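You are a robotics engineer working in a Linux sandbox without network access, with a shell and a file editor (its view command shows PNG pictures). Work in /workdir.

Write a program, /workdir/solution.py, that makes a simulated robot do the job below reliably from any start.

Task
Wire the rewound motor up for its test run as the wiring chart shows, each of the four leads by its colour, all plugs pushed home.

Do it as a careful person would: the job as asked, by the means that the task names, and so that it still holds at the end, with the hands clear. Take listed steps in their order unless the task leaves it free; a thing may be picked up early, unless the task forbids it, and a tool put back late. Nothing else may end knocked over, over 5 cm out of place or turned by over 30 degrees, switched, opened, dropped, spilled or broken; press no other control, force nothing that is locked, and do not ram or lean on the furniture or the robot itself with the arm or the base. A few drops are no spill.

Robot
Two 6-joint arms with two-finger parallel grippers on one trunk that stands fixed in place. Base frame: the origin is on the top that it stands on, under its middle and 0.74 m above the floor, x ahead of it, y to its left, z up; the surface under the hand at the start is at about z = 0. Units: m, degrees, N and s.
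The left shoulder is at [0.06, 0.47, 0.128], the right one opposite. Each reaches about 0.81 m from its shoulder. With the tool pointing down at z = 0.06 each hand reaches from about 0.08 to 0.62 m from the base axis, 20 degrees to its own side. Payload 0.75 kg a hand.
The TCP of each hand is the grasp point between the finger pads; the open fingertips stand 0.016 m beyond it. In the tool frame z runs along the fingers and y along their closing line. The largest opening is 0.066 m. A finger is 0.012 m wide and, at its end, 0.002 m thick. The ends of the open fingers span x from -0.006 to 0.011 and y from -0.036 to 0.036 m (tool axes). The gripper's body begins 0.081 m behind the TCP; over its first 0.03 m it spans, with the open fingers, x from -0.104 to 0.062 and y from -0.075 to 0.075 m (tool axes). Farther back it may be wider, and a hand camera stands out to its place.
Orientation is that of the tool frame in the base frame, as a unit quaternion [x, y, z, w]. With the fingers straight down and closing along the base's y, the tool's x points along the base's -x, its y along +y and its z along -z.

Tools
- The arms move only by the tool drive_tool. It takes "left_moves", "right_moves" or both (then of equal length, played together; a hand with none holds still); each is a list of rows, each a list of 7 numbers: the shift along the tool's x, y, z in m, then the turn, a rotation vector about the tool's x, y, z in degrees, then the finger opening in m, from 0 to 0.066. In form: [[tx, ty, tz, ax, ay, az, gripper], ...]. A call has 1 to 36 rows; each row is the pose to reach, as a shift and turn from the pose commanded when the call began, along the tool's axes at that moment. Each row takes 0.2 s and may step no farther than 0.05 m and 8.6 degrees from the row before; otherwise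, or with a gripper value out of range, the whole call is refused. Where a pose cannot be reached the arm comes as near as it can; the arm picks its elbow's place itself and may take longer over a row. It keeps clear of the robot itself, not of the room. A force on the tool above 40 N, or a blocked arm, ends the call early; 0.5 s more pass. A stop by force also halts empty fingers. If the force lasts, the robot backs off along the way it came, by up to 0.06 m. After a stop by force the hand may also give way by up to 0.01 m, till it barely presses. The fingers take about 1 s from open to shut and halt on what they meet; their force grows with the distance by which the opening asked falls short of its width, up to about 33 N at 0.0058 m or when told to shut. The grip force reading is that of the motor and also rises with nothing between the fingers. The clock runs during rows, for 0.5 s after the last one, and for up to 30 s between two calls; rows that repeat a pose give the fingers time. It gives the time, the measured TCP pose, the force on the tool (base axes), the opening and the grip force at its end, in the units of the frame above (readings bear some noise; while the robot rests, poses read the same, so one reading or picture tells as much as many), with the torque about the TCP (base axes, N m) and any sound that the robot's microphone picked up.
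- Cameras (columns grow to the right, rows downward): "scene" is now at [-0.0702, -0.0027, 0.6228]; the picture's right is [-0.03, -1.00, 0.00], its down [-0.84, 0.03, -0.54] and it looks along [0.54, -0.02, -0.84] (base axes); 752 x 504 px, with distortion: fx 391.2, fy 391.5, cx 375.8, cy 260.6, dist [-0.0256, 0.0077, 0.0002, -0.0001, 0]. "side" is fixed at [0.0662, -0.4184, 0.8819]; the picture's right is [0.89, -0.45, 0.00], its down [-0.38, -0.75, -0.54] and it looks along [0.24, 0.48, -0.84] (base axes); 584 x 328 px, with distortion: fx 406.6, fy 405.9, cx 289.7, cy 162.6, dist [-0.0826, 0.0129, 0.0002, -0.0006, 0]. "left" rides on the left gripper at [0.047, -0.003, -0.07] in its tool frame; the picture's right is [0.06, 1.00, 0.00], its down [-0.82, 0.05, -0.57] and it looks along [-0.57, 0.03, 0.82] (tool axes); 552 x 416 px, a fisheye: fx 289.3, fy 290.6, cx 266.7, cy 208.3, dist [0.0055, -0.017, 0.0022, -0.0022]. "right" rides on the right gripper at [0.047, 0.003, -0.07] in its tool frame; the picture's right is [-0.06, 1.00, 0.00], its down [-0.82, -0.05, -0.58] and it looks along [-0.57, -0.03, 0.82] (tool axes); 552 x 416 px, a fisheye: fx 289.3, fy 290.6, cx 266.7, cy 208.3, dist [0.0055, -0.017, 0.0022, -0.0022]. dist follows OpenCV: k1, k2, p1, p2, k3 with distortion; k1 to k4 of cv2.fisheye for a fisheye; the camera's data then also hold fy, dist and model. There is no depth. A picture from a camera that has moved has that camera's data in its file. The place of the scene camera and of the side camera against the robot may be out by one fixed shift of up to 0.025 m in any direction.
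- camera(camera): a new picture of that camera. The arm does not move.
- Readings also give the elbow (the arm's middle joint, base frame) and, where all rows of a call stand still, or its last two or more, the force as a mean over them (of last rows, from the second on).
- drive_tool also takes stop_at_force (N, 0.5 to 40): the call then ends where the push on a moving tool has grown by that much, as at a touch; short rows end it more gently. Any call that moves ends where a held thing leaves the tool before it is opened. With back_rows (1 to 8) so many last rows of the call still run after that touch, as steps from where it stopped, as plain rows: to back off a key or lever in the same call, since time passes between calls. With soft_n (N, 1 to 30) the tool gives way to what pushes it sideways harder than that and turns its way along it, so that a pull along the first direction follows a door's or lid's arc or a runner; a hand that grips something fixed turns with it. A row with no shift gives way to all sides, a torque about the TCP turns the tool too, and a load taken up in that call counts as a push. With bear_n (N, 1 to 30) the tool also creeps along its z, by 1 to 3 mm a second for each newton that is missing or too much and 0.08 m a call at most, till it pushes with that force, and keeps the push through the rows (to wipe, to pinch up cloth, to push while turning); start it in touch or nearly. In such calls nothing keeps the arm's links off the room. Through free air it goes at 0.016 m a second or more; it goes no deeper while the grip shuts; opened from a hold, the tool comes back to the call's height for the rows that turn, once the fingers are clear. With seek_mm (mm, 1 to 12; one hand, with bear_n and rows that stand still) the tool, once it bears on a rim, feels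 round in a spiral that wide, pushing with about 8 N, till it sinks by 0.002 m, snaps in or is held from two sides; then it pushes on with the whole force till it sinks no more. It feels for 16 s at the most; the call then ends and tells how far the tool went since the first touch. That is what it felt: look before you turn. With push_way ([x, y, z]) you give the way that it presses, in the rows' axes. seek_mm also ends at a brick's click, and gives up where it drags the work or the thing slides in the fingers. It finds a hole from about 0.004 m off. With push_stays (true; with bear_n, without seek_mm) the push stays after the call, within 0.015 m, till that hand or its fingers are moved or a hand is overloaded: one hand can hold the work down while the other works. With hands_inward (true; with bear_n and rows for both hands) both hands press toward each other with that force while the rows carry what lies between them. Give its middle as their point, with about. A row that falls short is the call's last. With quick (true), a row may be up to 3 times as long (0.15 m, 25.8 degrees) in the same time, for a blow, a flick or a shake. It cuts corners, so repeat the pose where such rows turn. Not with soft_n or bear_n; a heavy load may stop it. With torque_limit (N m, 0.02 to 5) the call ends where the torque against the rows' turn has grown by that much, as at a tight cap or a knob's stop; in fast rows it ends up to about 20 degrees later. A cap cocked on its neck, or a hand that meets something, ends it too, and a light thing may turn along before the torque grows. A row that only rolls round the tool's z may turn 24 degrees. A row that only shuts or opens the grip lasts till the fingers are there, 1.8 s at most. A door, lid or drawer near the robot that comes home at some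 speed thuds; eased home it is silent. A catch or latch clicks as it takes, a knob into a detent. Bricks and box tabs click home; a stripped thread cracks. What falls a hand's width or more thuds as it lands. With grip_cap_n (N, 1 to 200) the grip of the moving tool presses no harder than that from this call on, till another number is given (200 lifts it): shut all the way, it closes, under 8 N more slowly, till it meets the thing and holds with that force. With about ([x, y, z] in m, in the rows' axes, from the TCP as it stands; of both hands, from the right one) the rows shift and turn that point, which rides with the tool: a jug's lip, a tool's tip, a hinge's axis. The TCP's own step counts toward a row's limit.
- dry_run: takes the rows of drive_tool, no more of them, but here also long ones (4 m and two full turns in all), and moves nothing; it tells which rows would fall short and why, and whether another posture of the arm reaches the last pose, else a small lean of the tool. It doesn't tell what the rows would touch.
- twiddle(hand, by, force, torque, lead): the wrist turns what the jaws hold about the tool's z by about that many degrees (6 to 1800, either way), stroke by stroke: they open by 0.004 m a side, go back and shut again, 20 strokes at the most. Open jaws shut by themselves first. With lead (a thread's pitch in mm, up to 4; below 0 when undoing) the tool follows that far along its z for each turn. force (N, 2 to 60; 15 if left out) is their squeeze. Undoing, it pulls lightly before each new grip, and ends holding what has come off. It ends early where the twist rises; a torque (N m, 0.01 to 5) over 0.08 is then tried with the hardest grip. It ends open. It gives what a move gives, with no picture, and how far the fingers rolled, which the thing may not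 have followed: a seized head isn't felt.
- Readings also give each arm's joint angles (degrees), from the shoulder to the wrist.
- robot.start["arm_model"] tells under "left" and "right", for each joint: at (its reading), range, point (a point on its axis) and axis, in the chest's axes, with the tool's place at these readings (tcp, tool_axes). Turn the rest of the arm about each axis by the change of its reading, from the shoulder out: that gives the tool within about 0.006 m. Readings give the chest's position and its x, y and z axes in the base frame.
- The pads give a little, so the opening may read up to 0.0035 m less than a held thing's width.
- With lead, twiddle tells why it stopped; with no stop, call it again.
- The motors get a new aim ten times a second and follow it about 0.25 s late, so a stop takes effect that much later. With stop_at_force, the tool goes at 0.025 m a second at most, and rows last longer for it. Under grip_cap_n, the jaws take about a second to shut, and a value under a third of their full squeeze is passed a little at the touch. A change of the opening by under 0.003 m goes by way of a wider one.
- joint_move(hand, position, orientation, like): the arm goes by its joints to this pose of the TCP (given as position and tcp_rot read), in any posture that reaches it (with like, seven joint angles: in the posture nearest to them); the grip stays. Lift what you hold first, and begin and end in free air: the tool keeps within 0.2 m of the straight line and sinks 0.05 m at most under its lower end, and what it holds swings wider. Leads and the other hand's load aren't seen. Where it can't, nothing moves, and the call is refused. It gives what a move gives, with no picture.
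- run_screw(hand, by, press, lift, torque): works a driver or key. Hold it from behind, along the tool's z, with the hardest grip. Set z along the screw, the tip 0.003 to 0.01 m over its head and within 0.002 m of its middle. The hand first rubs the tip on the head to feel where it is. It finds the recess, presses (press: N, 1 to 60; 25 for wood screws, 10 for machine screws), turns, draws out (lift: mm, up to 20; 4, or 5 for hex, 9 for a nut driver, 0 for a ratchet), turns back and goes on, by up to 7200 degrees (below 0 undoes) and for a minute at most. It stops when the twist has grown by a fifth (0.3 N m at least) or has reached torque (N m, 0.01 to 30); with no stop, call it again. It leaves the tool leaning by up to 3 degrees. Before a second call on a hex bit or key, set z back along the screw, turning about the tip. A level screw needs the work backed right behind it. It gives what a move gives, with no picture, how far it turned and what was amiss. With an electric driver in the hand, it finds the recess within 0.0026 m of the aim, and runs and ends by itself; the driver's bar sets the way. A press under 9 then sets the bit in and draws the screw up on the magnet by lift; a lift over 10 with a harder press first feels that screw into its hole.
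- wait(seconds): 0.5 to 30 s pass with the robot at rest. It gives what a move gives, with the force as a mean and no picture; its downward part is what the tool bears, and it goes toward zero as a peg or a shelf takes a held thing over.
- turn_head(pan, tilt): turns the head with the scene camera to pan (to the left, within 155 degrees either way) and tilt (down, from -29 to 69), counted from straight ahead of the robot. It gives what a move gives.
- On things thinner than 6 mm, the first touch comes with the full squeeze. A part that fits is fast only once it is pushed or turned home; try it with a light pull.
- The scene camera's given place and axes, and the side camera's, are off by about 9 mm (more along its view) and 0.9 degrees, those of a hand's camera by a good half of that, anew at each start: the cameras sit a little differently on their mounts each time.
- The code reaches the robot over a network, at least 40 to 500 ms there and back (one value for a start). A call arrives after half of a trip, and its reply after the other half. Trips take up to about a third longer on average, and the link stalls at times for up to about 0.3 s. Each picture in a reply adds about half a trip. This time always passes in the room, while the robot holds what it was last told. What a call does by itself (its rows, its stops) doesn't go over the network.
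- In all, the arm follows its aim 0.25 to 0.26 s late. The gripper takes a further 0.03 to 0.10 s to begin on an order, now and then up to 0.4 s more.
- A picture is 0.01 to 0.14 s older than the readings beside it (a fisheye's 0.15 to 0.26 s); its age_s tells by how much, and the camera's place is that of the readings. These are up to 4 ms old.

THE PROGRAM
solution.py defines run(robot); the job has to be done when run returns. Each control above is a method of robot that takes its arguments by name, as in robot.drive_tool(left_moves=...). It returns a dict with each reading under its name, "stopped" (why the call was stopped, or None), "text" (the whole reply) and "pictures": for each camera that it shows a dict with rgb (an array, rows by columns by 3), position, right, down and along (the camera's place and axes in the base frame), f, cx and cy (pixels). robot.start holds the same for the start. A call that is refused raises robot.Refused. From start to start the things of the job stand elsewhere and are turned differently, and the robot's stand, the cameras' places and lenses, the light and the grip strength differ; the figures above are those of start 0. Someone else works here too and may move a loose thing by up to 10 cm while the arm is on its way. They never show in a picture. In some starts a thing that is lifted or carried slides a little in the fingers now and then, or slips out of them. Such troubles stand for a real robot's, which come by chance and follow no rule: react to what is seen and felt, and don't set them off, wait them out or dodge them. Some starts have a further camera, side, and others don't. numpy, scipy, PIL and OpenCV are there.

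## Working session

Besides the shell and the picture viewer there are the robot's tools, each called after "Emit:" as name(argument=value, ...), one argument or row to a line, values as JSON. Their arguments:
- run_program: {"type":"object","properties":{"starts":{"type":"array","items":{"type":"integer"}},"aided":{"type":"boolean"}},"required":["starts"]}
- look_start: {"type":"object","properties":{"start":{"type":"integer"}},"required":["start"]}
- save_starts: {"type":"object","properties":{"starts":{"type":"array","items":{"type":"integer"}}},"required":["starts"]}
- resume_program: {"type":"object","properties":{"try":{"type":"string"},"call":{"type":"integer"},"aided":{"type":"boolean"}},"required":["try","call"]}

Start 0 reads:
t: 0.0
left_position: [0.3196, 0.1534, 0.2603]
left_tcp_rot: [0.001, 1.0, 0.004, -0.003]
left_force: [0.4, -0.5, 0.6]
left_torque: [-0.02, 0.0, 0.01]
left_grip_width: 0.0661
left_gripper_force: 0.0
left_joint angles: [50.6, 11.0, 0.0, 69.7, 0.0, 100.0, 50.5]
left_elbow: [0.1331, 0.3809, 0.4108]
right_position: [0.3337, -0.1181, 0.26]
right_tcp_rot: [0.0, 1.0, -0.005, -0.004]
right_force: [0.4, -0.7, -0.5]
right_torque: [0.01, -0.02, 0.04]
right_grip_width: 0.0661
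right_gripper_force: 0.0
right_joint angles: [52.1, 19.6, 0.0, 57.2, 0.0, 104.0, 52.1]
right_elbow: [0.1559, -0.3459, 0.3909]
chest position: [-0.0, 0.0001, 0.1279]
chest axes: [[1.0, -0.0002, 0.0], [0.0002, 1.0, 0.0], [0.0, 0.0, 1.0]]
head pan, tilt: [-1.8, 57.4]
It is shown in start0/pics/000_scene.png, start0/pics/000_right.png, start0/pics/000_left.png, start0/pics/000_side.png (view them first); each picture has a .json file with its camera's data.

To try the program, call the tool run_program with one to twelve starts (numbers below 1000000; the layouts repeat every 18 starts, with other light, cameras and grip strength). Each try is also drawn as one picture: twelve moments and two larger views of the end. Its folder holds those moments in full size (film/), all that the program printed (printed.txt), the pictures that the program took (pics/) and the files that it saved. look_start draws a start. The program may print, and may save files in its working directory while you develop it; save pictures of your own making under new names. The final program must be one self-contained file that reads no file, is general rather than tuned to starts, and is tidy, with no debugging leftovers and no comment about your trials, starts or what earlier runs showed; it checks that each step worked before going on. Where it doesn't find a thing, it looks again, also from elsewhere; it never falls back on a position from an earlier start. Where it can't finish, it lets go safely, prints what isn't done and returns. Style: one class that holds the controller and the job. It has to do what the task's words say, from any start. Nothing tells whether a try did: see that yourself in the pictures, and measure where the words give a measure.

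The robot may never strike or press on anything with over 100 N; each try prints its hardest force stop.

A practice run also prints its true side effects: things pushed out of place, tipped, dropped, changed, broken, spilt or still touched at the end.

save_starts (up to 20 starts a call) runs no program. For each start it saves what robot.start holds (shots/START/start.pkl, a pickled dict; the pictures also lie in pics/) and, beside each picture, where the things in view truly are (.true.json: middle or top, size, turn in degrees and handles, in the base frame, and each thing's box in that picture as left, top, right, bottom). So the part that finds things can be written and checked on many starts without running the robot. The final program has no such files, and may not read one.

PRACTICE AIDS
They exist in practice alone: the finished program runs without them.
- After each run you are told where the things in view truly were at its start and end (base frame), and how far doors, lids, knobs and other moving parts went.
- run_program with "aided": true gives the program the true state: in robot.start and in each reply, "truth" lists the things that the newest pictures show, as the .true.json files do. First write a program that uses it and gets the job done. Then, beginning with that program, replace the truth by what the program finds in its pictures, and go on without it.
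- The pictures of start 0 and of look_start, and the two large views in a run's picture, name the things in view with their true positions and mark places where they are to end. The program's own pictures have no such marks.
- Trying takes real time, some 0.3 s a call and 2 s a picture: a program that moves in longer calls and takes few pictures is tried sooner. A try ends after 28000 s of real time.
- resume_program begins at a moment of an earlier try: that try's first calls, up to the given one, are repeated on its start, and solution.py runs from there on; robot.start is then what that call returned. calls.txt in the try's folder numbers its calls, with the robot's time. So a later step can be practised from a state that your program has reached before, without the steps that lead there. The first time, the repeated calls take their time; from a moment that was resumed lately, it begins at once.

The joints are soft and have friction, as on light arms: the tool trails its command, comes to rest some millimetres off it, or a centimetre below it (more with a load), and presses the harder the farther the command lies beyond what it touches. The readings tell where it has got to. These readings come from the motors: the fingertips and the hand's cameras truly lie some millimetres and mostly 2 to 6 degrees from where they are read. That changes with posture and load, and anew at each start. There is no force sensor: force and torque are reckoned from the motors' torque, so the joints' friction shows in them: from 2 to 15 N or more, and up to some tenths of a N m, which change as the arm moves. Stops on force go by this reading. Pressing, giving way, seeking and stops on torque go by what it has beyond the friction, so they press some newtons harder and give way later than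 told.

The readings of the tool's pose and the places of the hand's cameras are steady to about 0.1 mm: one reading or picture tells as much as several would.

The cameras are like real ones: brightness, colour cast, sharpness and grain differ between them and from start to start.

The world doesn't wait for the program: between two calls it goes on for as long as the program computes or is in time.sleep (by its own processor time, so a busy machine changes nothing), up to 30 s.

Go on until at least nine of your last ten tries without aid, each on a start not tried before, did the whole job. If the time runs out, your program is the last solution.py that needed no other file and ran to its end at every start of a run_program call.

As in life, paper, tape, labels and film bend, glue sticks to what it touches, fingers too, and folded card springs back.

```bash
cd /workdir; ls -laR . | head -50; for f in start0/pics/*.json; do echo $f; cat $f; echo; done; nproc; free -g; python3 -c "import cv2, numpy, scipy; print(cv2.__version__, numpy.__version__, scipy.__version__)"; pip list 2>/dev/null
```

```text
.:
total 16
drwxr-xr-x  4 agent agent 4096 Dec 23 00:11 .
drwxr-xr-x 22 root  root  4096 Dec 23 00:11 ..
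drwxr-xr-x  2 agent agent 4096 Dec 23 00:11 pics
drwxr-xr-x  3 agent agent 4096 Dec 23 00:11 start0

./pics:
total 8
drwxr-xr-x 2 agent agent 4096 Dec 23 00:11 .
drwxr-xr-x 4 agent agent 4096 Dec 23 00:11 ..

./start0:
total 12
drwxr-xr-x 3 agent agent 4096 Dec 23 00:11 .
drwxr-xr-x 4 agent agent 4096 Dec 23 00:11 ..
drwxr-xr-x 2 agent agent 4096 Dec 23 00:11 pics

./start0/pics:
total 1516
drwxr-xr-x 2 agent agent   4096 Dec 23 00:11 .
drwxr-xr-x 3 agent agent   4096 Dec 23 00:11 ..
-rw-r--r-- 1 agent agent    272 Jan  1  1970 000_left.json
-rw-r--r-- 1 agent agent 345297 Jan  1  1970 000_left.png
-rw-r--r-- 1 agent agent    277 Jan  1  1970 000_right.json
-rw-r--r-- 1 agent agent 334198 Jan  1  1970 000_right.png
-rw-r--r-- 1 agent agent    278 Jan  1  1970 000_scene.json
-rw-r--r-- 1 agent agent 565919 Jan  1  1970 000_scene.png
-rw-r--r-- 1 agent agent    276 Jan  1  1970 000_side.json
-rw-r--r-- 1 agent agent 273185 Jan  1  1970 000_side.png
start0/pics/000_left.json
{"position": [0.2729, 0.1507, 0.3308], "right": [-0.0572, 0.9983, 0.0093], "down": [0.8199, 0.0417, 0.571], "along": [0.5696, 0.0402, -0.821], "f": 289.3, "cx": 266.7, "cy": 208.3, "fy": 290.6, "dist": [0.0055, -0.017, 0.0022, -0.0022], "model": "fisheye", "age_s": 0.213}
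start0/pics/000_right.json
{"position": [0.2869, -0.1145, 0.3303], "right": [0.0603, 0.9981, -0.0104], "down": [0.8204, -0.0436, 0.5701], "along": [0.5686, -0.0429, -0.8215], "f": 289.3, "cx": 266.7, "cy": 208.3, "fy": 290.6, "dist": [0.0055, -0.017, 0.0022, -0.0022], "model": "fisheye", "age_s": 0.234}
start0/pics/000_scene.json
{"position": [-0.0702, -0.0027, 0.6228], "right": [-0.0309, -0.9995, 0.0], "down": [-0.8424, 0.026, -0.5382], "along": [0.538, -0.0166, -0.8428], "f": 391.2, "cx": 375.8, "cy": 260.6, "fy": 391.5, "dist": [-0.0256, 0.0077, 0.0002, -0.0001, 0], "model": "radial", "age_s": 0.033}
start0/pics/000_side.json
{"position": [0.0662, -0.4184, 0.8819], "right": [0.8924, -0.4512, 0.0], "down": [-0.3808, -0.7532, -0.5364], "along": [0.242, 0.4787, -0.844], "f": 406.6, "cx": 289.7, "cy": 162.6, "fy": 405.9, "dist": [-0.0826, 0.0129, 0.0002, -0.0006, 0], "model": "radial", "age_s": 0.075}
2
               total        used        free      shared  buff/cache   available
Mem:               3           0           3           0           0           3
Swap:              0           0           0
4.12.0 2.3.5 1.16.1
```

View /workdir/start0/pics/000_scene.png

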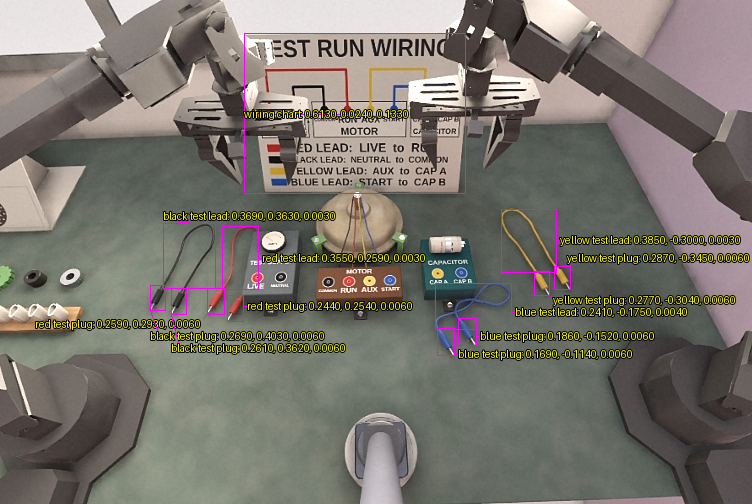

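View /workdir/start0/pics/000_right.png

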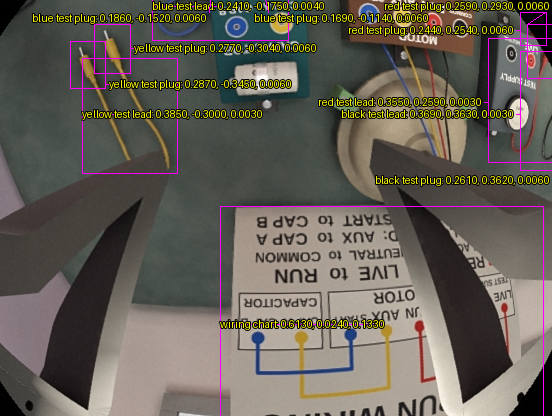

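View /workdir/start0/pics/000_left.png

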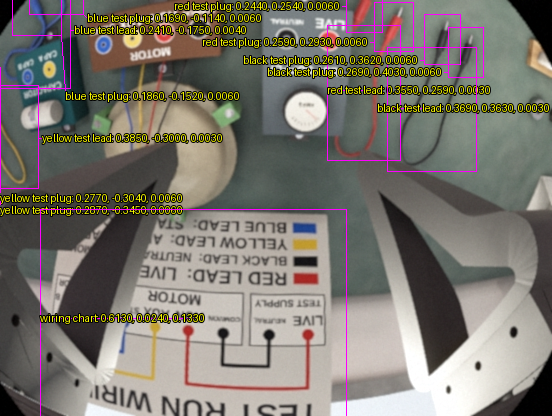

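View /workdir/start0/pics/000_side.png

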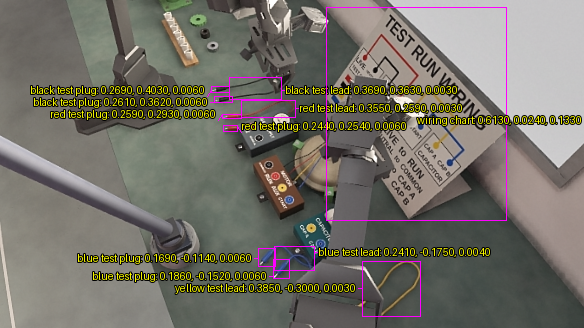

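Emit:
save_starts(
  starts=[0,1,2,3,4,5,6,7,8,9,10,11,12,13,14,15,16,17],
)

```text
shots/0: start.pkl, pics/000_scene.true.json, pics/000_right.true.json, pics/000_left.true.json, pics/000_side.true.json
shots/1: start.pkl, pics/000_scene.true.json, pics/000_right.true.json, pics/000_left.true.json, pics/000_side.true.json
shots/2: start.pkl, pics/000_scene.true.json, pics/000_right.true.json, pics/000_left.true.json, pics/000_side.true.json
shots/3: start.pkl, pics/000_scene.true.json, pics/000_right.true.json, pics/000_left.true.json, pics/000_side.true.json
shots/4: start.pkl, pics/000_scene.true.json, pics/000_right.true.json, pics/000_left.true.json, pics/000_side.true.json
shots/5: start.pkl, pics/000_scene.true.json, pics/000_right.true.json, pics/000_left.true.json, pics/000_side.true.json
shots/6: start.pkl, pics/000_scene.true.json, pics/000_right.true.json, pics/000_left.true.json, pics/000_side.true.json
shots/7: start.pkl, pics/000_scene.true.json, pics/000_right.true.json, pics/000_left.true.json, pics/000_side.true.json
shots/8: start.pkl, pics/000_scene.true.json, pics/000_right.true.json, pics/000_left.true.json, pics/000_side.true.json
shots/9: start.pkl, pics/000_scene.true.json, pics/000_right.true.json, pics/000_left.true.json, pics/000_side.true.json
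shots/10: start.pkl, pics/000_scene.true.json, pics/000_right.true.json, pics/000_left.true.json, pics/000_side.true.json
shots/11: start.pkl, pics/000_scene.true.json, pics/000_right.true.json, pics/000_left.true.json, pics/000_side.true.json
shots/12: start.pkl, pics/000_scene.true.json, pics/000_right.true.json, pics/000_left.true.json, pics/000_side.true.json
shots/13: start.pkl, pics/000_scene.true.json, pics/000_right.true.json, pics/000_left.true.json, pics/000_side.true.json
shots/14: start.pkl, pics/000_scene.true.json, pics/000_right.true.json, pics/000_left.true.json, pics/000_side.true.json
shots/15: start.pkl, pics/000_scene.true.json, pics/000_right.true.json, pics/000_left.true.json, pics/000_side.true.json
shots/16: start.pkl, pics/000_scene.true.json, pics/000_right.true.json, pics/000_left.true.json, pics/000_side.true.json
shots/17: start.pkl, pics/000_scene.true.json, pics/000_right.true.json, pics/000_left.true.json, pics/000_side.true.json
```

```bash
cd /workdir; mkdir -p v; python3 -c "
import cv2, numpy as np
for g in range(3):
    ims=[cv2.imread(f'shots/{i}/pics/000_scene.png') for i in range(g*6,g*6+6)]
    print([i.shape for i in ims])
    ims=[cv2.resize(i,(752,504)) for i in ims]
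    cv2.imwrite(f'v/scene{g}.png',np.vstack([np.hstack(ims[k*2:k*2+2]) for k in range(3)]))
"
```

```text
[(504, 752, 3), (504, 752, 3), (504, 752, 3), (504, 752, 3), (504, 752, 3), (504, 752, 3)]
[(504, 752, 3), (504, 752, 3), (504, 752, 3), (504, 752, 3), (504, 752, 3), (504, 752, 3)]
[(504, 752, 3), (504, 752, 3), (504, 752, 3), (504, 752, 3), (504, 752, 3), (504, 752, 3)]
```

View /workdir/v/scene0.png

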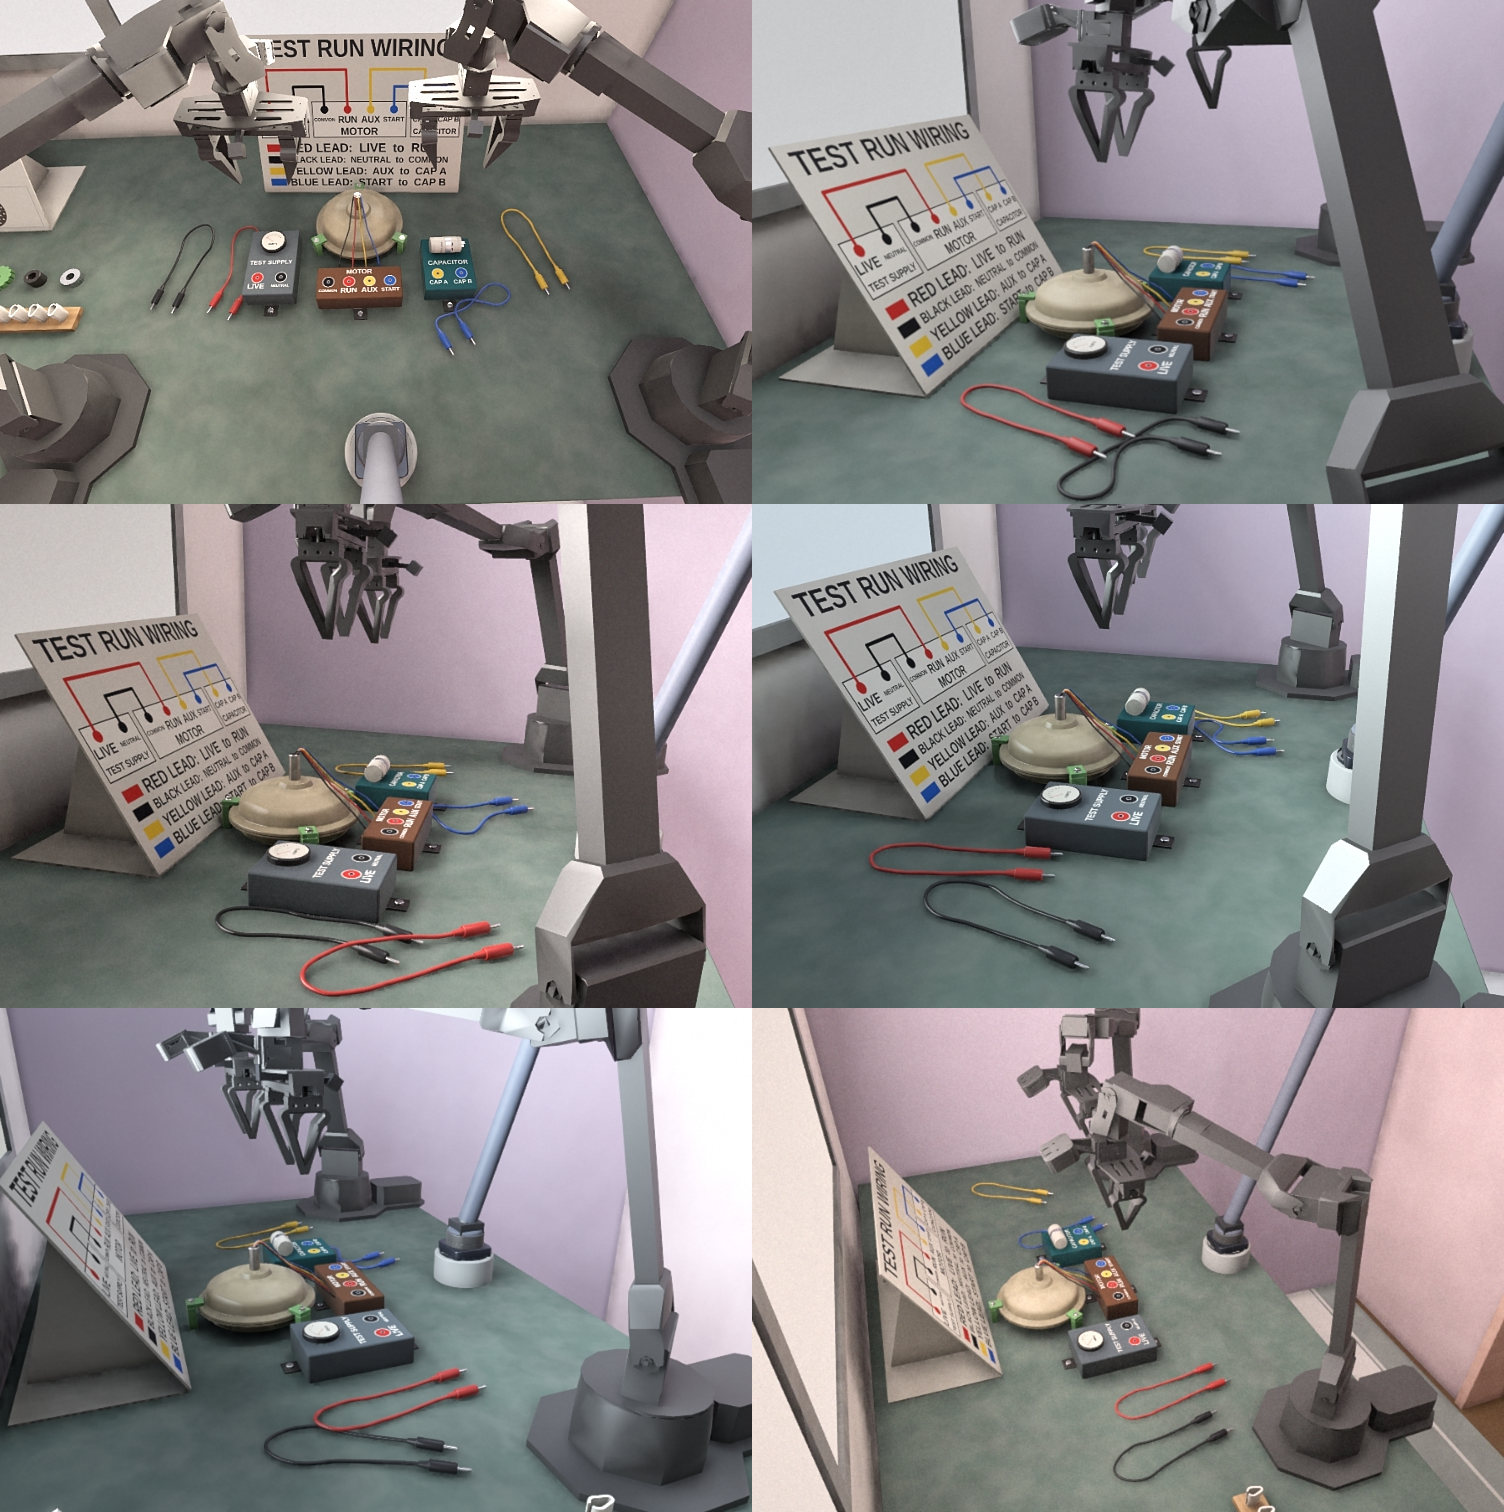

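View /workdir/v/scene1.png

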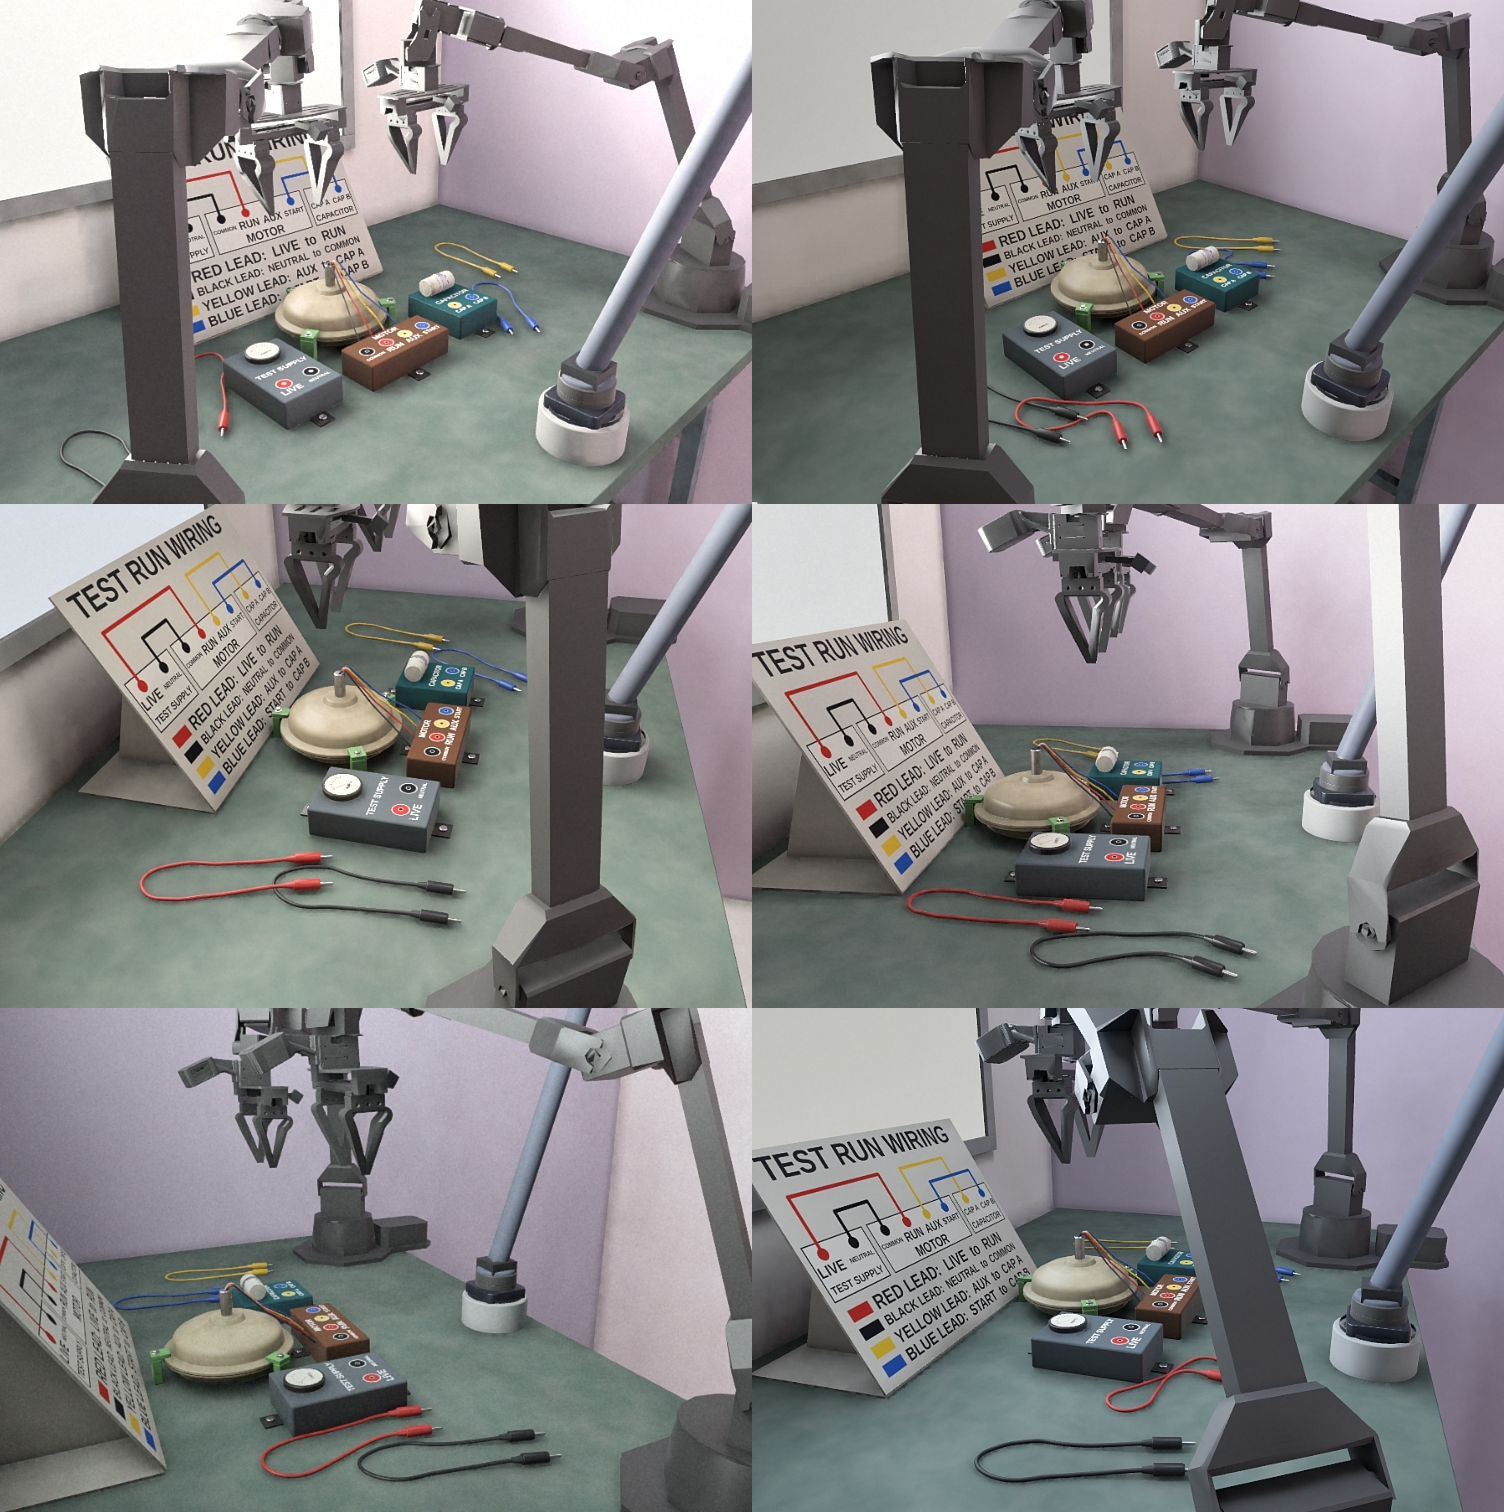

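View /workdir/v/scene2.png

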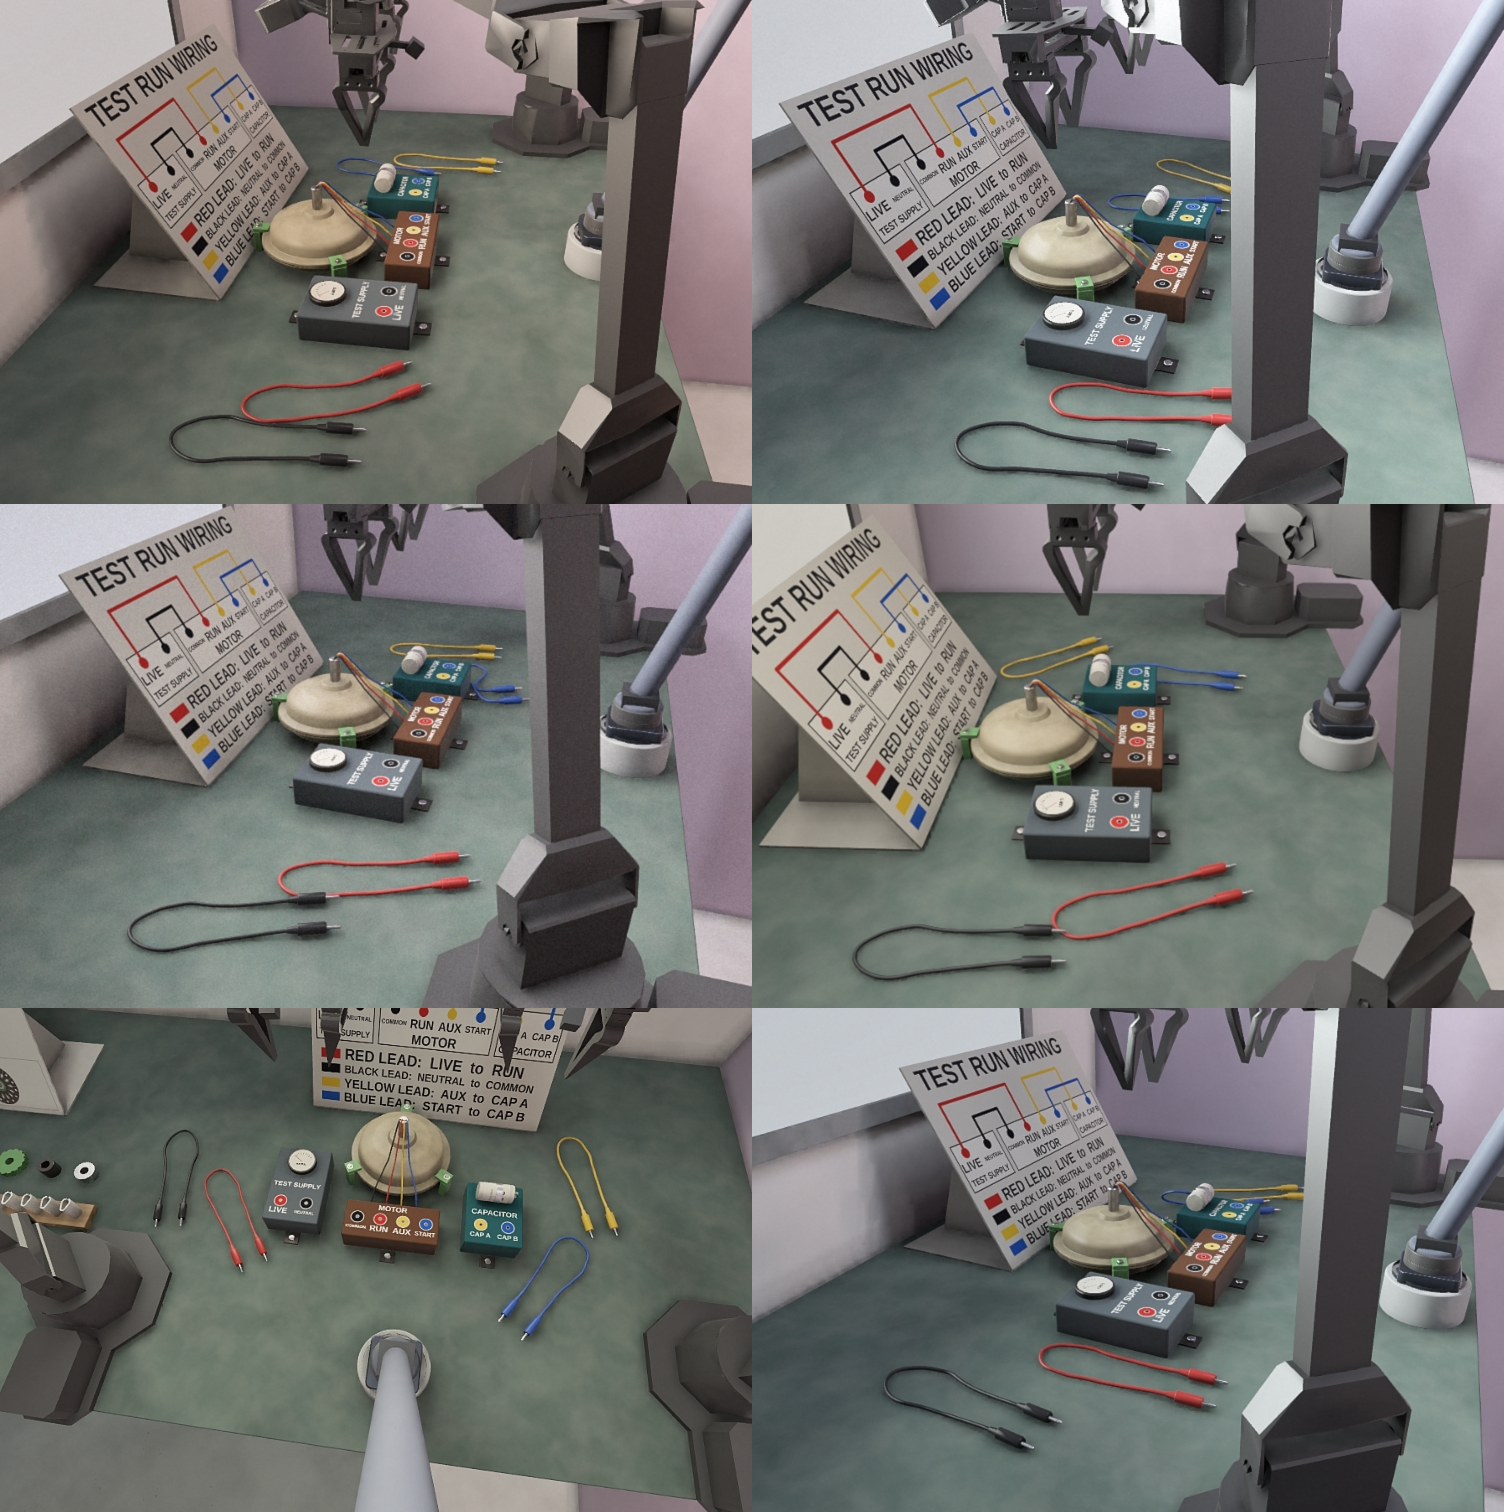

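```bash
cd /workdir; python3 -c "
import pickle, json, glob, numpy as np
np.set_printoptions(precision=3,suppress=True,linewidth=200)
for i in range(18):
    d=pickle.load(open(f'shots/{i}/start.pkl','rb'))
    print('==',i,d['left_position'],d['right_position'],d['chest position'],d['chest axes'][0],d.get('head pan, tilt'))
    print('  scene',d['pictures']['scene']['position'],'side',d['pictures']['side']['position'], 'f',d['pictures']['left']['f'],d['pictures']['right']['f'],d['pictures']['left']['rgb'].shape)
    th={}
    for f in glob.glob(f'shots/{i}/pics/*.true.json'):
        for t in json.load(open(f))['things']:
            th[(t['name'],tuple(t['centre']))]=t
    print('  ','; '.join(f\"{k[0][:3]} {k[1]} {t.get('yaw')}\" for k,t in sorted(th.items()) if 'lead' not in k[0]))
"; python3 - <<'E'
import cv2, numpy as np
ims=[cv2.imread(f'/workdir/shots/{i}/pics/000_{c}.png') for i in (0,1,2) for c in ('left','right')]
cv2.imwrite('/workdir/v/hand.png',np.vstack([np.hstack(ims[k*2:k*2+2]) for k in range(3)]))
E
```

```text
== 0 [0.3196, 0.1534, 0.2603] [0.3337, -0.1181, 0.26] [-0.0, 0.0001, 0.1279] [1.0, -0.0002, 0.0] [-1.8, 57.4]
  scene [-0.07  -0.003  0.623] side [ 0.066 -0.418  0.882] f 289.3 289.3 (416, 552, 3)
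   bla (0.261, 0.362, 0.006) -101.0; bla (0.269, 0.403, 0.006) -101.0; blu (0.169, -0.114, 0.006) -66.0; blu (0.186, -0.152, 0.006) -66.0; red (0.244, 0.254, 0.006) -110.0; red (0.259, 0.293, 0.006) -110.0; wir (0.613, 0.024, 0.133) -92.0; yel (0.277, -0.304, 0.006) -77.0; yel (0.287, -0.345, 0.006) -77.0
== 1 [0.3422, 0.0934, 0.2593] [0.2681, -0.1104, 0.2982] [-0.0, 0.0, 0.1282] [1.0, -0.0002, 0.0] None
  scene [0.14  0.768 0.337] side [0.066 0.058 0.993] f 289.3 289.3 (416, 552, 3)
   bla (0.209, 0.206, 0.006) -105.0; bla (0.22, 0.246, 0.006) -105.0; blu (0.149, -0.287, 0.006) -107.0; blu (0.161, -0.246, 0.006) -107.0; red (0.302, 0.233, 0.006) -111.0; red (0.317, 0.272, 0.006) -111.0; wir (0.613, 0.004, 0.133) -90.0; yel (0.252, -0.391, 0.006) -101.0; yel (0.26, -0.35, 0.006) -101.0
== 2 [0.3201, 0.1529, 0.2877] [0.3364, -0.1101, 0.2586] [-0.0001, 0.0, 0.1278] [1.0, -0.0002, 0.0] None
  scene [0.131 0.811 0.34 ] side [ 0.104 -0.111  0.994] f 289.3 289.3 (416, 552, 3)
   bla (0.225, 0.257, 0.006) -111.0; bla (0.239, 0.296, 0.006) -111.0; blu (0.122, -0.14, 0.006) -55.0; blu (0.146, -0.174, 0.006) -55.0; red (0.13, 0.261, 0.006) -56.0; red (0.154, 0.227, 0.006) -56.0; wir (0.609, -0.007, 0.133) -89.0; yel (0.263, -0.297, 0.006) -78.0; yel (0.271, -0.338, 0.006) -78.0
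== 3 [0.3103, 0.1715, 0.2609] [0.3411, -0.0957, 0.2594] [-0.0001, 0.0, 0.128] [1.0, -0.0002, 0.0] None
  scene [0.144 0.841 0.408] side [0.091 0.298 0.968] f 289.3 289.3 (416, 552, 3)
   bla (0.277, 0.368, 0.006) -108.0; bla (0.29, 0.407, 0.006) -108.0; blu (0.131, -0.091, 0.006) -68.0; blu (0.146, -0.13, 0.006) -68.0; red (0.361, 0.294, 0.006) -83.0; red (0.366, 0.252, 0.006) -83.0; wir (0.612, -0.001, 0.133) -92.0; yel (0.135, -0.214, 0.006) -55.0; yel (0.159, -0.249, 0.006) -55.0
== 4 [0.3222, 0.1482, 0.2596] [0.3424, -0.0915, 0.259] [0.0001, -0.0001, 0.1281] [1.0, -0.0002, 0.0] None
  scene [0.499 0.846 0.422] side [-0.239  0.806  1.007] f 289.3 289.3 (416, 552, 3)
   bla (0.255, 0.397, 0.006) -127.0; bla (0.259, 0.432, 0.006) -122.0; blu (0.098, -0.096, 0.006) -70.0; blu (0.112, -0.135, 0.006) -70.0; red (0.172, 0.323, 0.006) -88.0; red (0.175, 0.282, 0.006) -85.0; wir (0.571, -0.007, 0.133) -90.0; yel (0.195, -0.33, 0.006) -73.0; yel (0.207, -0.37, 0.006) -73.0
== 5 [0.3092, 0.1741, 0.2912] [0.2683, -0.1106, 0.2919] [0.0, 0.0001, 0.128] [1.0, -0.0002, 0.0] None
  scene [0.59  1.023 0.871] side [-0.184 -0.032  1.354] f 289.3 289.3 (416, 552, 3)
   bla (0.218, 0.424, 0.006) -80.0; bla (0.226, 0.383, 0.006) -80.0; blu (0.224, -0.198, 0.006) -74.0; blu (0.236, -0.238, 0.006) -74.0; red (0.173, 0.325, 0.006) -84.0; red (0.177, 0.283, 0.006) -84.0; wir (0.614, -0.029, 0.133) -90.0; yel (0.303, -0.389, 0.006) -126.0; yel (0.328, -0.356, 0.006) -126.0
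== 6 [0.3173, 0.1577, 0.2601] [0.3392, -0.1019, 0.2593] [-0.0, 0.0001, 0.1282] [1.0, -0.0002, 0.0] None
  scene [-0.291  0.607  0.491] side [0.288 0.898 0.368] f 289.3 289.3 (416, 552, 3)
   bla (0.24, 0.427, 0.006) -85.0; bla (0.243, 0.386, 0.006) -85.0; blu (0.197, -0.197, 0.006) -124.0; blu (0.221, -0.162, 0.006) -124.0; red (0.31, 0.285, 0.006) -126.0; red (0.334, 0.319, 0.006) -126.0; wir (0.613, 0.024, 0.133) -89.0; yel (0.361, -0.358, 0.006) -101.0; yel (0.369, -0.317, 0.006) -101.0
== 7 [0.3221, 0.148, 0.2606] [0.3303, -0.1283, 0.2601] [0.0001, -0.0, 0.1281] [1.0, -0.0002, 0.0] None
  scene [-0.236  0.578  0.494] side [0.331 0.831 0.362] f 289.3 289.3 (416, 552, 3)
   bla (0.208, 0.288, 0.006) -67.0; bla (0.225, 0.249, 0.006) -67.0; blu (0.286, -0.227, 0.006) -56.0; blu (0.309, -0.262, 0.006) -56.0; red (0.136, 0.191, 0.006) -118.0; red (0.156, 0.228, 0.006) -118.0; wir (0.613, -0.027, 0.133) -90.0; yel (0.341, -0.331, 0.006) -52.0; yel (0.367, -0.364, 0.006) -52.0
== 8 [0.3185, 0.1559, 0.2601] [0.3378, -0.1062, 0.259] [0.0, -0.0, 0.128] [1.0, -0.0002, 0.0] None
  scene [0.121 0.789 0.523] side [-0.541  1.254  0.817] f 289.3 289.3 (416, 552, 3)
   bla (0.172, 0.331, 0.006) -88.0; bla (0.173, 0.289, 0.006) -88.0; blu (0.123, -0.222, 0.006) -123.0; blu (0.146, -0.187, 0.006) -123.0; red (0.311, 0.317, 0.006) -71.0; red (0.323, 0.277, 0.006) -72.0; wir (0.562, 0.015, 0.133) -89.0; yel (0.29, -0.345, 0.006) -106.0; yel (0.302, -0.305, 0.006) -106.0
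== 9 [0.3196, 0.154, 0.2601] [0.3246, -0.1421, 0.2603] [0.0, 0.0, 0.1281] [1.0, -0.0002, 0.0] None
  scene [0.21  0.85  0.345] side [-0.29   0.581  1.096] f 289.3 289.3 (416, 552, 3)
   bla (0.165, 0.322, 0.006) -118.0; bla (0.185, 0.359, 0.006) -118.0; blu (0.179, -0.19, 0.006) -72.0; blu (0.192, -0.23, 0.006) -72.0; red (0.317, 0.261, 0.006) -99.0; red (0.324, 0.302, 0.006) -99.0; wir (0.609, 0.036, 0.133) -90.0; yel (0.36, -0.356, 0.006) -125.0; yel (0.384, -0.322, 0.006) -125.0
== 10 [0.277, 0.087, 0.2834] [0.3097, -0.1718, 0.2599] [-0.0001, -0.0001, 0.128] [1.0, -0.0002, 0.0] None
  scene [0.564 0.77  0.409] side [ 0.085 -0.268  1.026] f 289.3 289.3 (416, 552, 3)
   bla (0.168, 0.293, 0.006) -108.0; bla (0.181, 0.333, 0.006) -108.0; blu (0.357, -0.319, 0.006) -105.0; blu (0.368, -0.278, 0.006) -105.0; red (0.253, 0.196, 0.006) -103.0; red (0.262, 0.236, 0.006) -103.0; wir (0.619, -0.02, 0.133) -90.0; yel (0.254, -0.434, 0.006) -104.0; yel (0.264, -0.393, 0.006) -104.0
== 11 [0.3488, 0.066, 0.2584] [0.307, -0.1775, 0.2606] [-0.0002, -0.0, 0.1281] [1.0, 0.0, 0.0] None
  scene [0.069 0.742 0.352] side [-0.07  -0.144  1.351] f 289.3 289.3 (416, 552, 3)
   bla (0.175, 0.287, 0.006) -72.0; bla (0.188, 0.247, 0.006) -72.0; blu (0.131, -0.313, 0.006) -112.0; blu (0.147, -0.274, 0.006) -112.0; red (0.158, 0.059, 0.006) -101.0; red (0.166, 0.1, 0.006) -101.0; wir (0.611, 0.046, 0.133) -88.0; yel (0.376, -0.391, 0.006) -82.0; yel (0.382, -0.433, 0.006) -82.0
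== 12 [0.3177, 0.158, 0.2599] [0.3302, -0.1287, 0.2599] [0.0, 0.0001, 0.128] [1.0, -0.0002, 0.0] None
  scene [0.17  0.832 0.538] side [ 0.062 -0.411  0.895] f 289.3 289.3 (416, 552, 3)
   bla (0.302, 0.415, 0.006) -86.0; bla (0.305, 0.373, 0.006) -86.0; blu (0.276, -0.261, 0.006) -106.0; blu (0.288, -0.221, 0.006) -106.0; red (0.24, 0.308, 0.006) -54.0; red (0.265, 0.274, 0.006) -54.0; wir (0.604, -0.042, 0.133) -92.0; yel (0.165, -0.322, 0.006) -96.0; yel (0.17, -0.281, 0.006) -96.0
== 13 [0.313, 0.1661, 0.2604] [0.3281, -0.1345, 0.2599] [-0.0, 0.0, 0.1281] [1.0, -0.0002, 0.0] None
  scene [0.053 0.78  0.467] side [ 0.136 -0.027  1.044] f 289.3 289.3 (416, 552, 3)
   bla (0.176, 0.364, 0.006) -85.0; bla (0.179, 0.323, 0.006) -85.0; blu (0.211, -0.22, 0.006) -82.0; blu (0.217, -0.262, 0.006) -82.0; red (0.11, 0.265, 0.006) -80.0; red (0.117, 0.224, 0.006) -74.0; wir (0.565, -0.007, 0.133) -91.0; yel (0.184, -0.35, 0.006) -120.0; yel (0.205, -0.314, 0.006) -120.0
== 14 [0.3265, 0.1388, 0.2599] [0.3424, -0.0916, 0.2595] [0.0001, 0.0, 0.1281] [1.0, -0.0002, 0.0] None
  scene [0.088 0.842 0.482] side [0.25  0.002 1.063] f 289.3 289.3 (416, 552, 3)
   bla (0.283, 0.427, 0.006) -67.0; bla (0.3, 0.389, 0.006) -67.0; blu (0.172, -0.125, 0.006) -67.0; blu (0.189, -0.163, 0.006) -67.0; red (0.168, 0.324, 0.006) -65.0; red (0.186, 0.286, 0.006) -65.0; wir (0.61, 0.025, 0.133) -89.0; yel (0.242, -0.291, 0.006) -84.0; yel (0.247, -0.333, 0.006) -84.0
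== 15 [0.3174, 0.1582, 0.2881] [0.327, -0.1355, 0.2605] [-0.0001, -0.0, 0.1279] [1.0, -0.0002, 0.0] None
  scene [0.248 0.795 0.531] side [ 0.06  -0.03   1.012] f 289.3 289.3 (416, 552, 3)
   bla (0.351, 0.378, 0.006) -85.0; bla (0.356, 0.34, 0.006) -88.0; blu (0.129, -0.211, 0.006) -103.0; blu (0.139, -0.17, 0.006) -103.0; red (0.166, 0.286, 0.006) -70.0; red (0.18, 0.247, 0.006) -70.0; wir (0.608, 0.016, 0.133) -90.0; yel (0.35, -0.298, 0.006) -54.0; yel (0.374, -0.332, 0.006) -54.0
== 16 [0.3166, 0.1598, 0.2599] [0.3324, -0.1212, 0.2596] [0.0, -0.0, 0.128] [1.0, -0.0002, 0.0] [7.3, 68.7]
  scene [-0.091  0.009  0.607] side [0.191 0.871 0.418] f 289.3 289.3 (416, 552, 3)
   bla (0.202, 0.425, 0.006) -79.0; bla (0.21, 0.384, 0.006) -79.0; blu (0.088, -0.198, 0.006) -125.0; blu (0.112, -0.164, 0.006) -125.0; red (0.139, 0.269, 0.006) -55.0; red (0.163, 0.235, 0.006) -55.0; wir (0.561, -0.003, 0.133) -91.0; yel (0.276, -0.293, 0.006) -77.0; yel (0.286, -0.334, 0.006) -77.0
== 17 [0.3005, 0.1879, 0.3009] [0.2691, -0.1082, 0.2912] [-0.0001, -0.0, 0.1281] [1.0, -0.0002, 0.0] None
  scene [0.051 0.817 0.426] side [ 0.532 -0.063  1.033] f 289.3 289.3 (416, 552, 3)
   bla (0.327, 0.378, 0.006) -96.0; bla (0.331, 0.42, 0.006) -96.0; blu (0.253, -0.236, 0.006) -51.0; blu (0.279, -0.268, 0.006) -51.0; red (0.201, 0.257, 0.006) -90.0; red (0.201, 0.299, 0.006) -90.0; wir (0.613, -0.088, 0.133) -91.0; yel (0.221, -0.326, 0.006) -63.0; yel (0.24, -0.363, 0.006) -63.0
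```

View /workdir/v/hand.png

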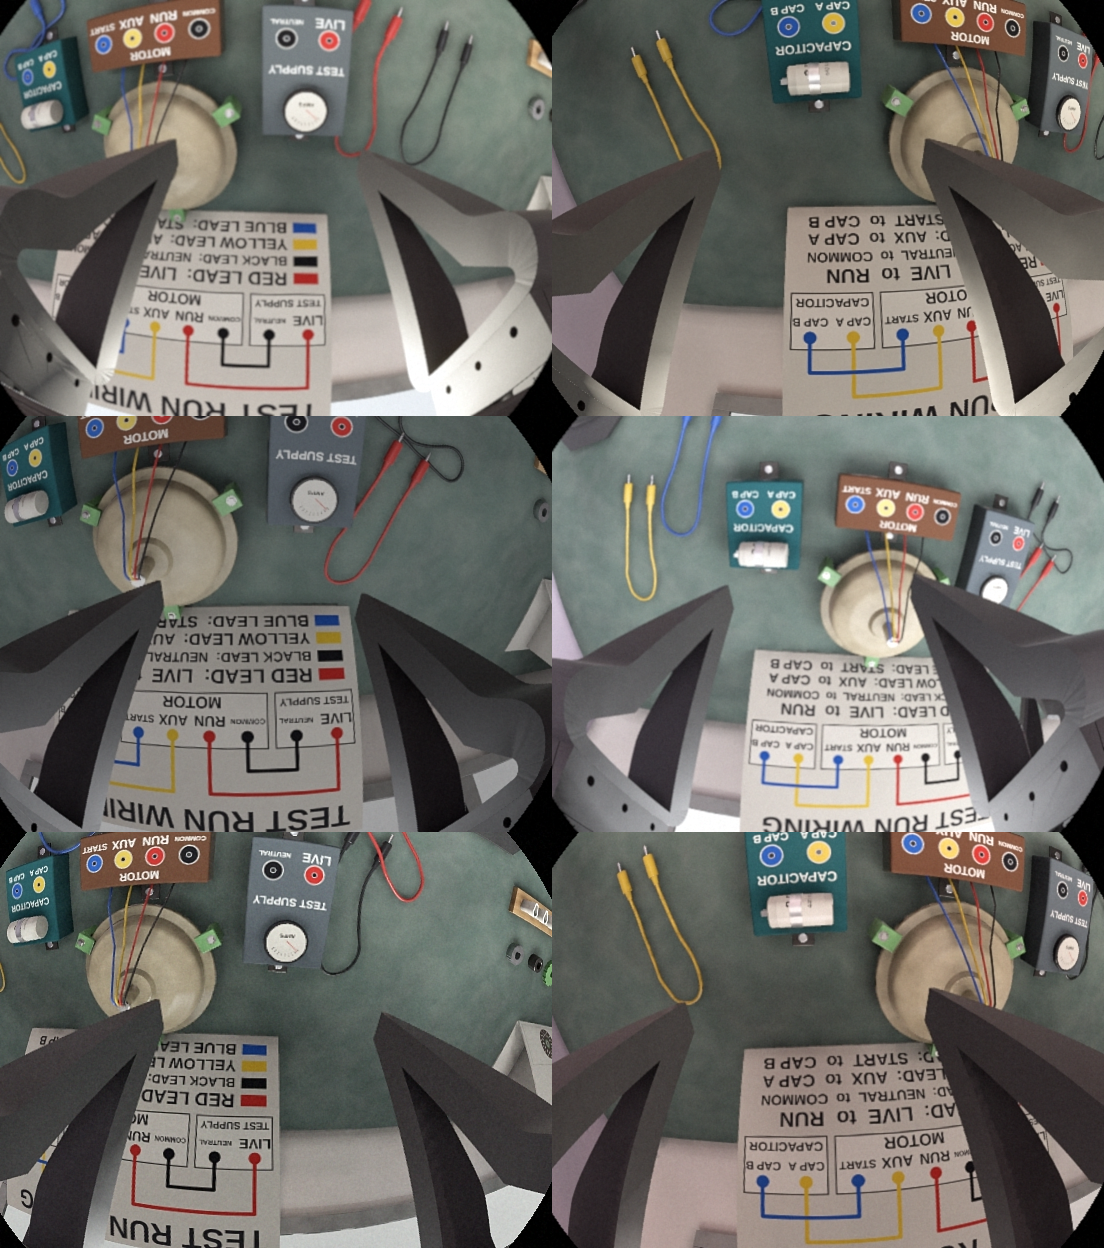

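Emit:
look_start(
  start=16,
)

```text
t: 0.0
left_position: [0.3166, 0.1598, 0.2599]
left_tcp_rot: [0.001, 1.0, 0.005, -0.003]
left_force: [1.5, 0.1, 0.0]
left_torque: [0.01, 0.02, 0.01]
left_grip_width: 0.0661
left_gripper_force: 0.0
left_joint angles: [50.4, 9.5, 0.0, 71.7, 0.0, 99.5, 50.3]
left_elbow: [0.1289, 0.386, 0.4141]
right_position: [0.3324, -0.1212, 0.2596]
right_tcp_rot: [0.0, 1.0, -0.004, -0.004]
right_force: [0.0, -0.3, -1.2]
right_torque: [-0.03, 0.01, -0.01]
right_grip_width: 0.0661
right_gripper_force: 0.1
right_joint angles: [52.0, 18.6, 0.0, 58.6, 0.0, 103.4, 51.9]
right_elbow: [0.1542, -0.35, 0.3932]
chest position: [0.0, -0.0, 0.128]
chest axes: [[1.0, -0.0002, 0.0], [0.0002, 1.0, 0.0], [0.0, 0.0, 1.0]]
head pan, tilt: [7.3, 68.7]
pictures: runs/002_start16/pics/000_scene.png, runs/002_start16/pics/000_right.png, runs/002_start16/pics/000_left.png, runs/002_start16/pics/000_side.png
```

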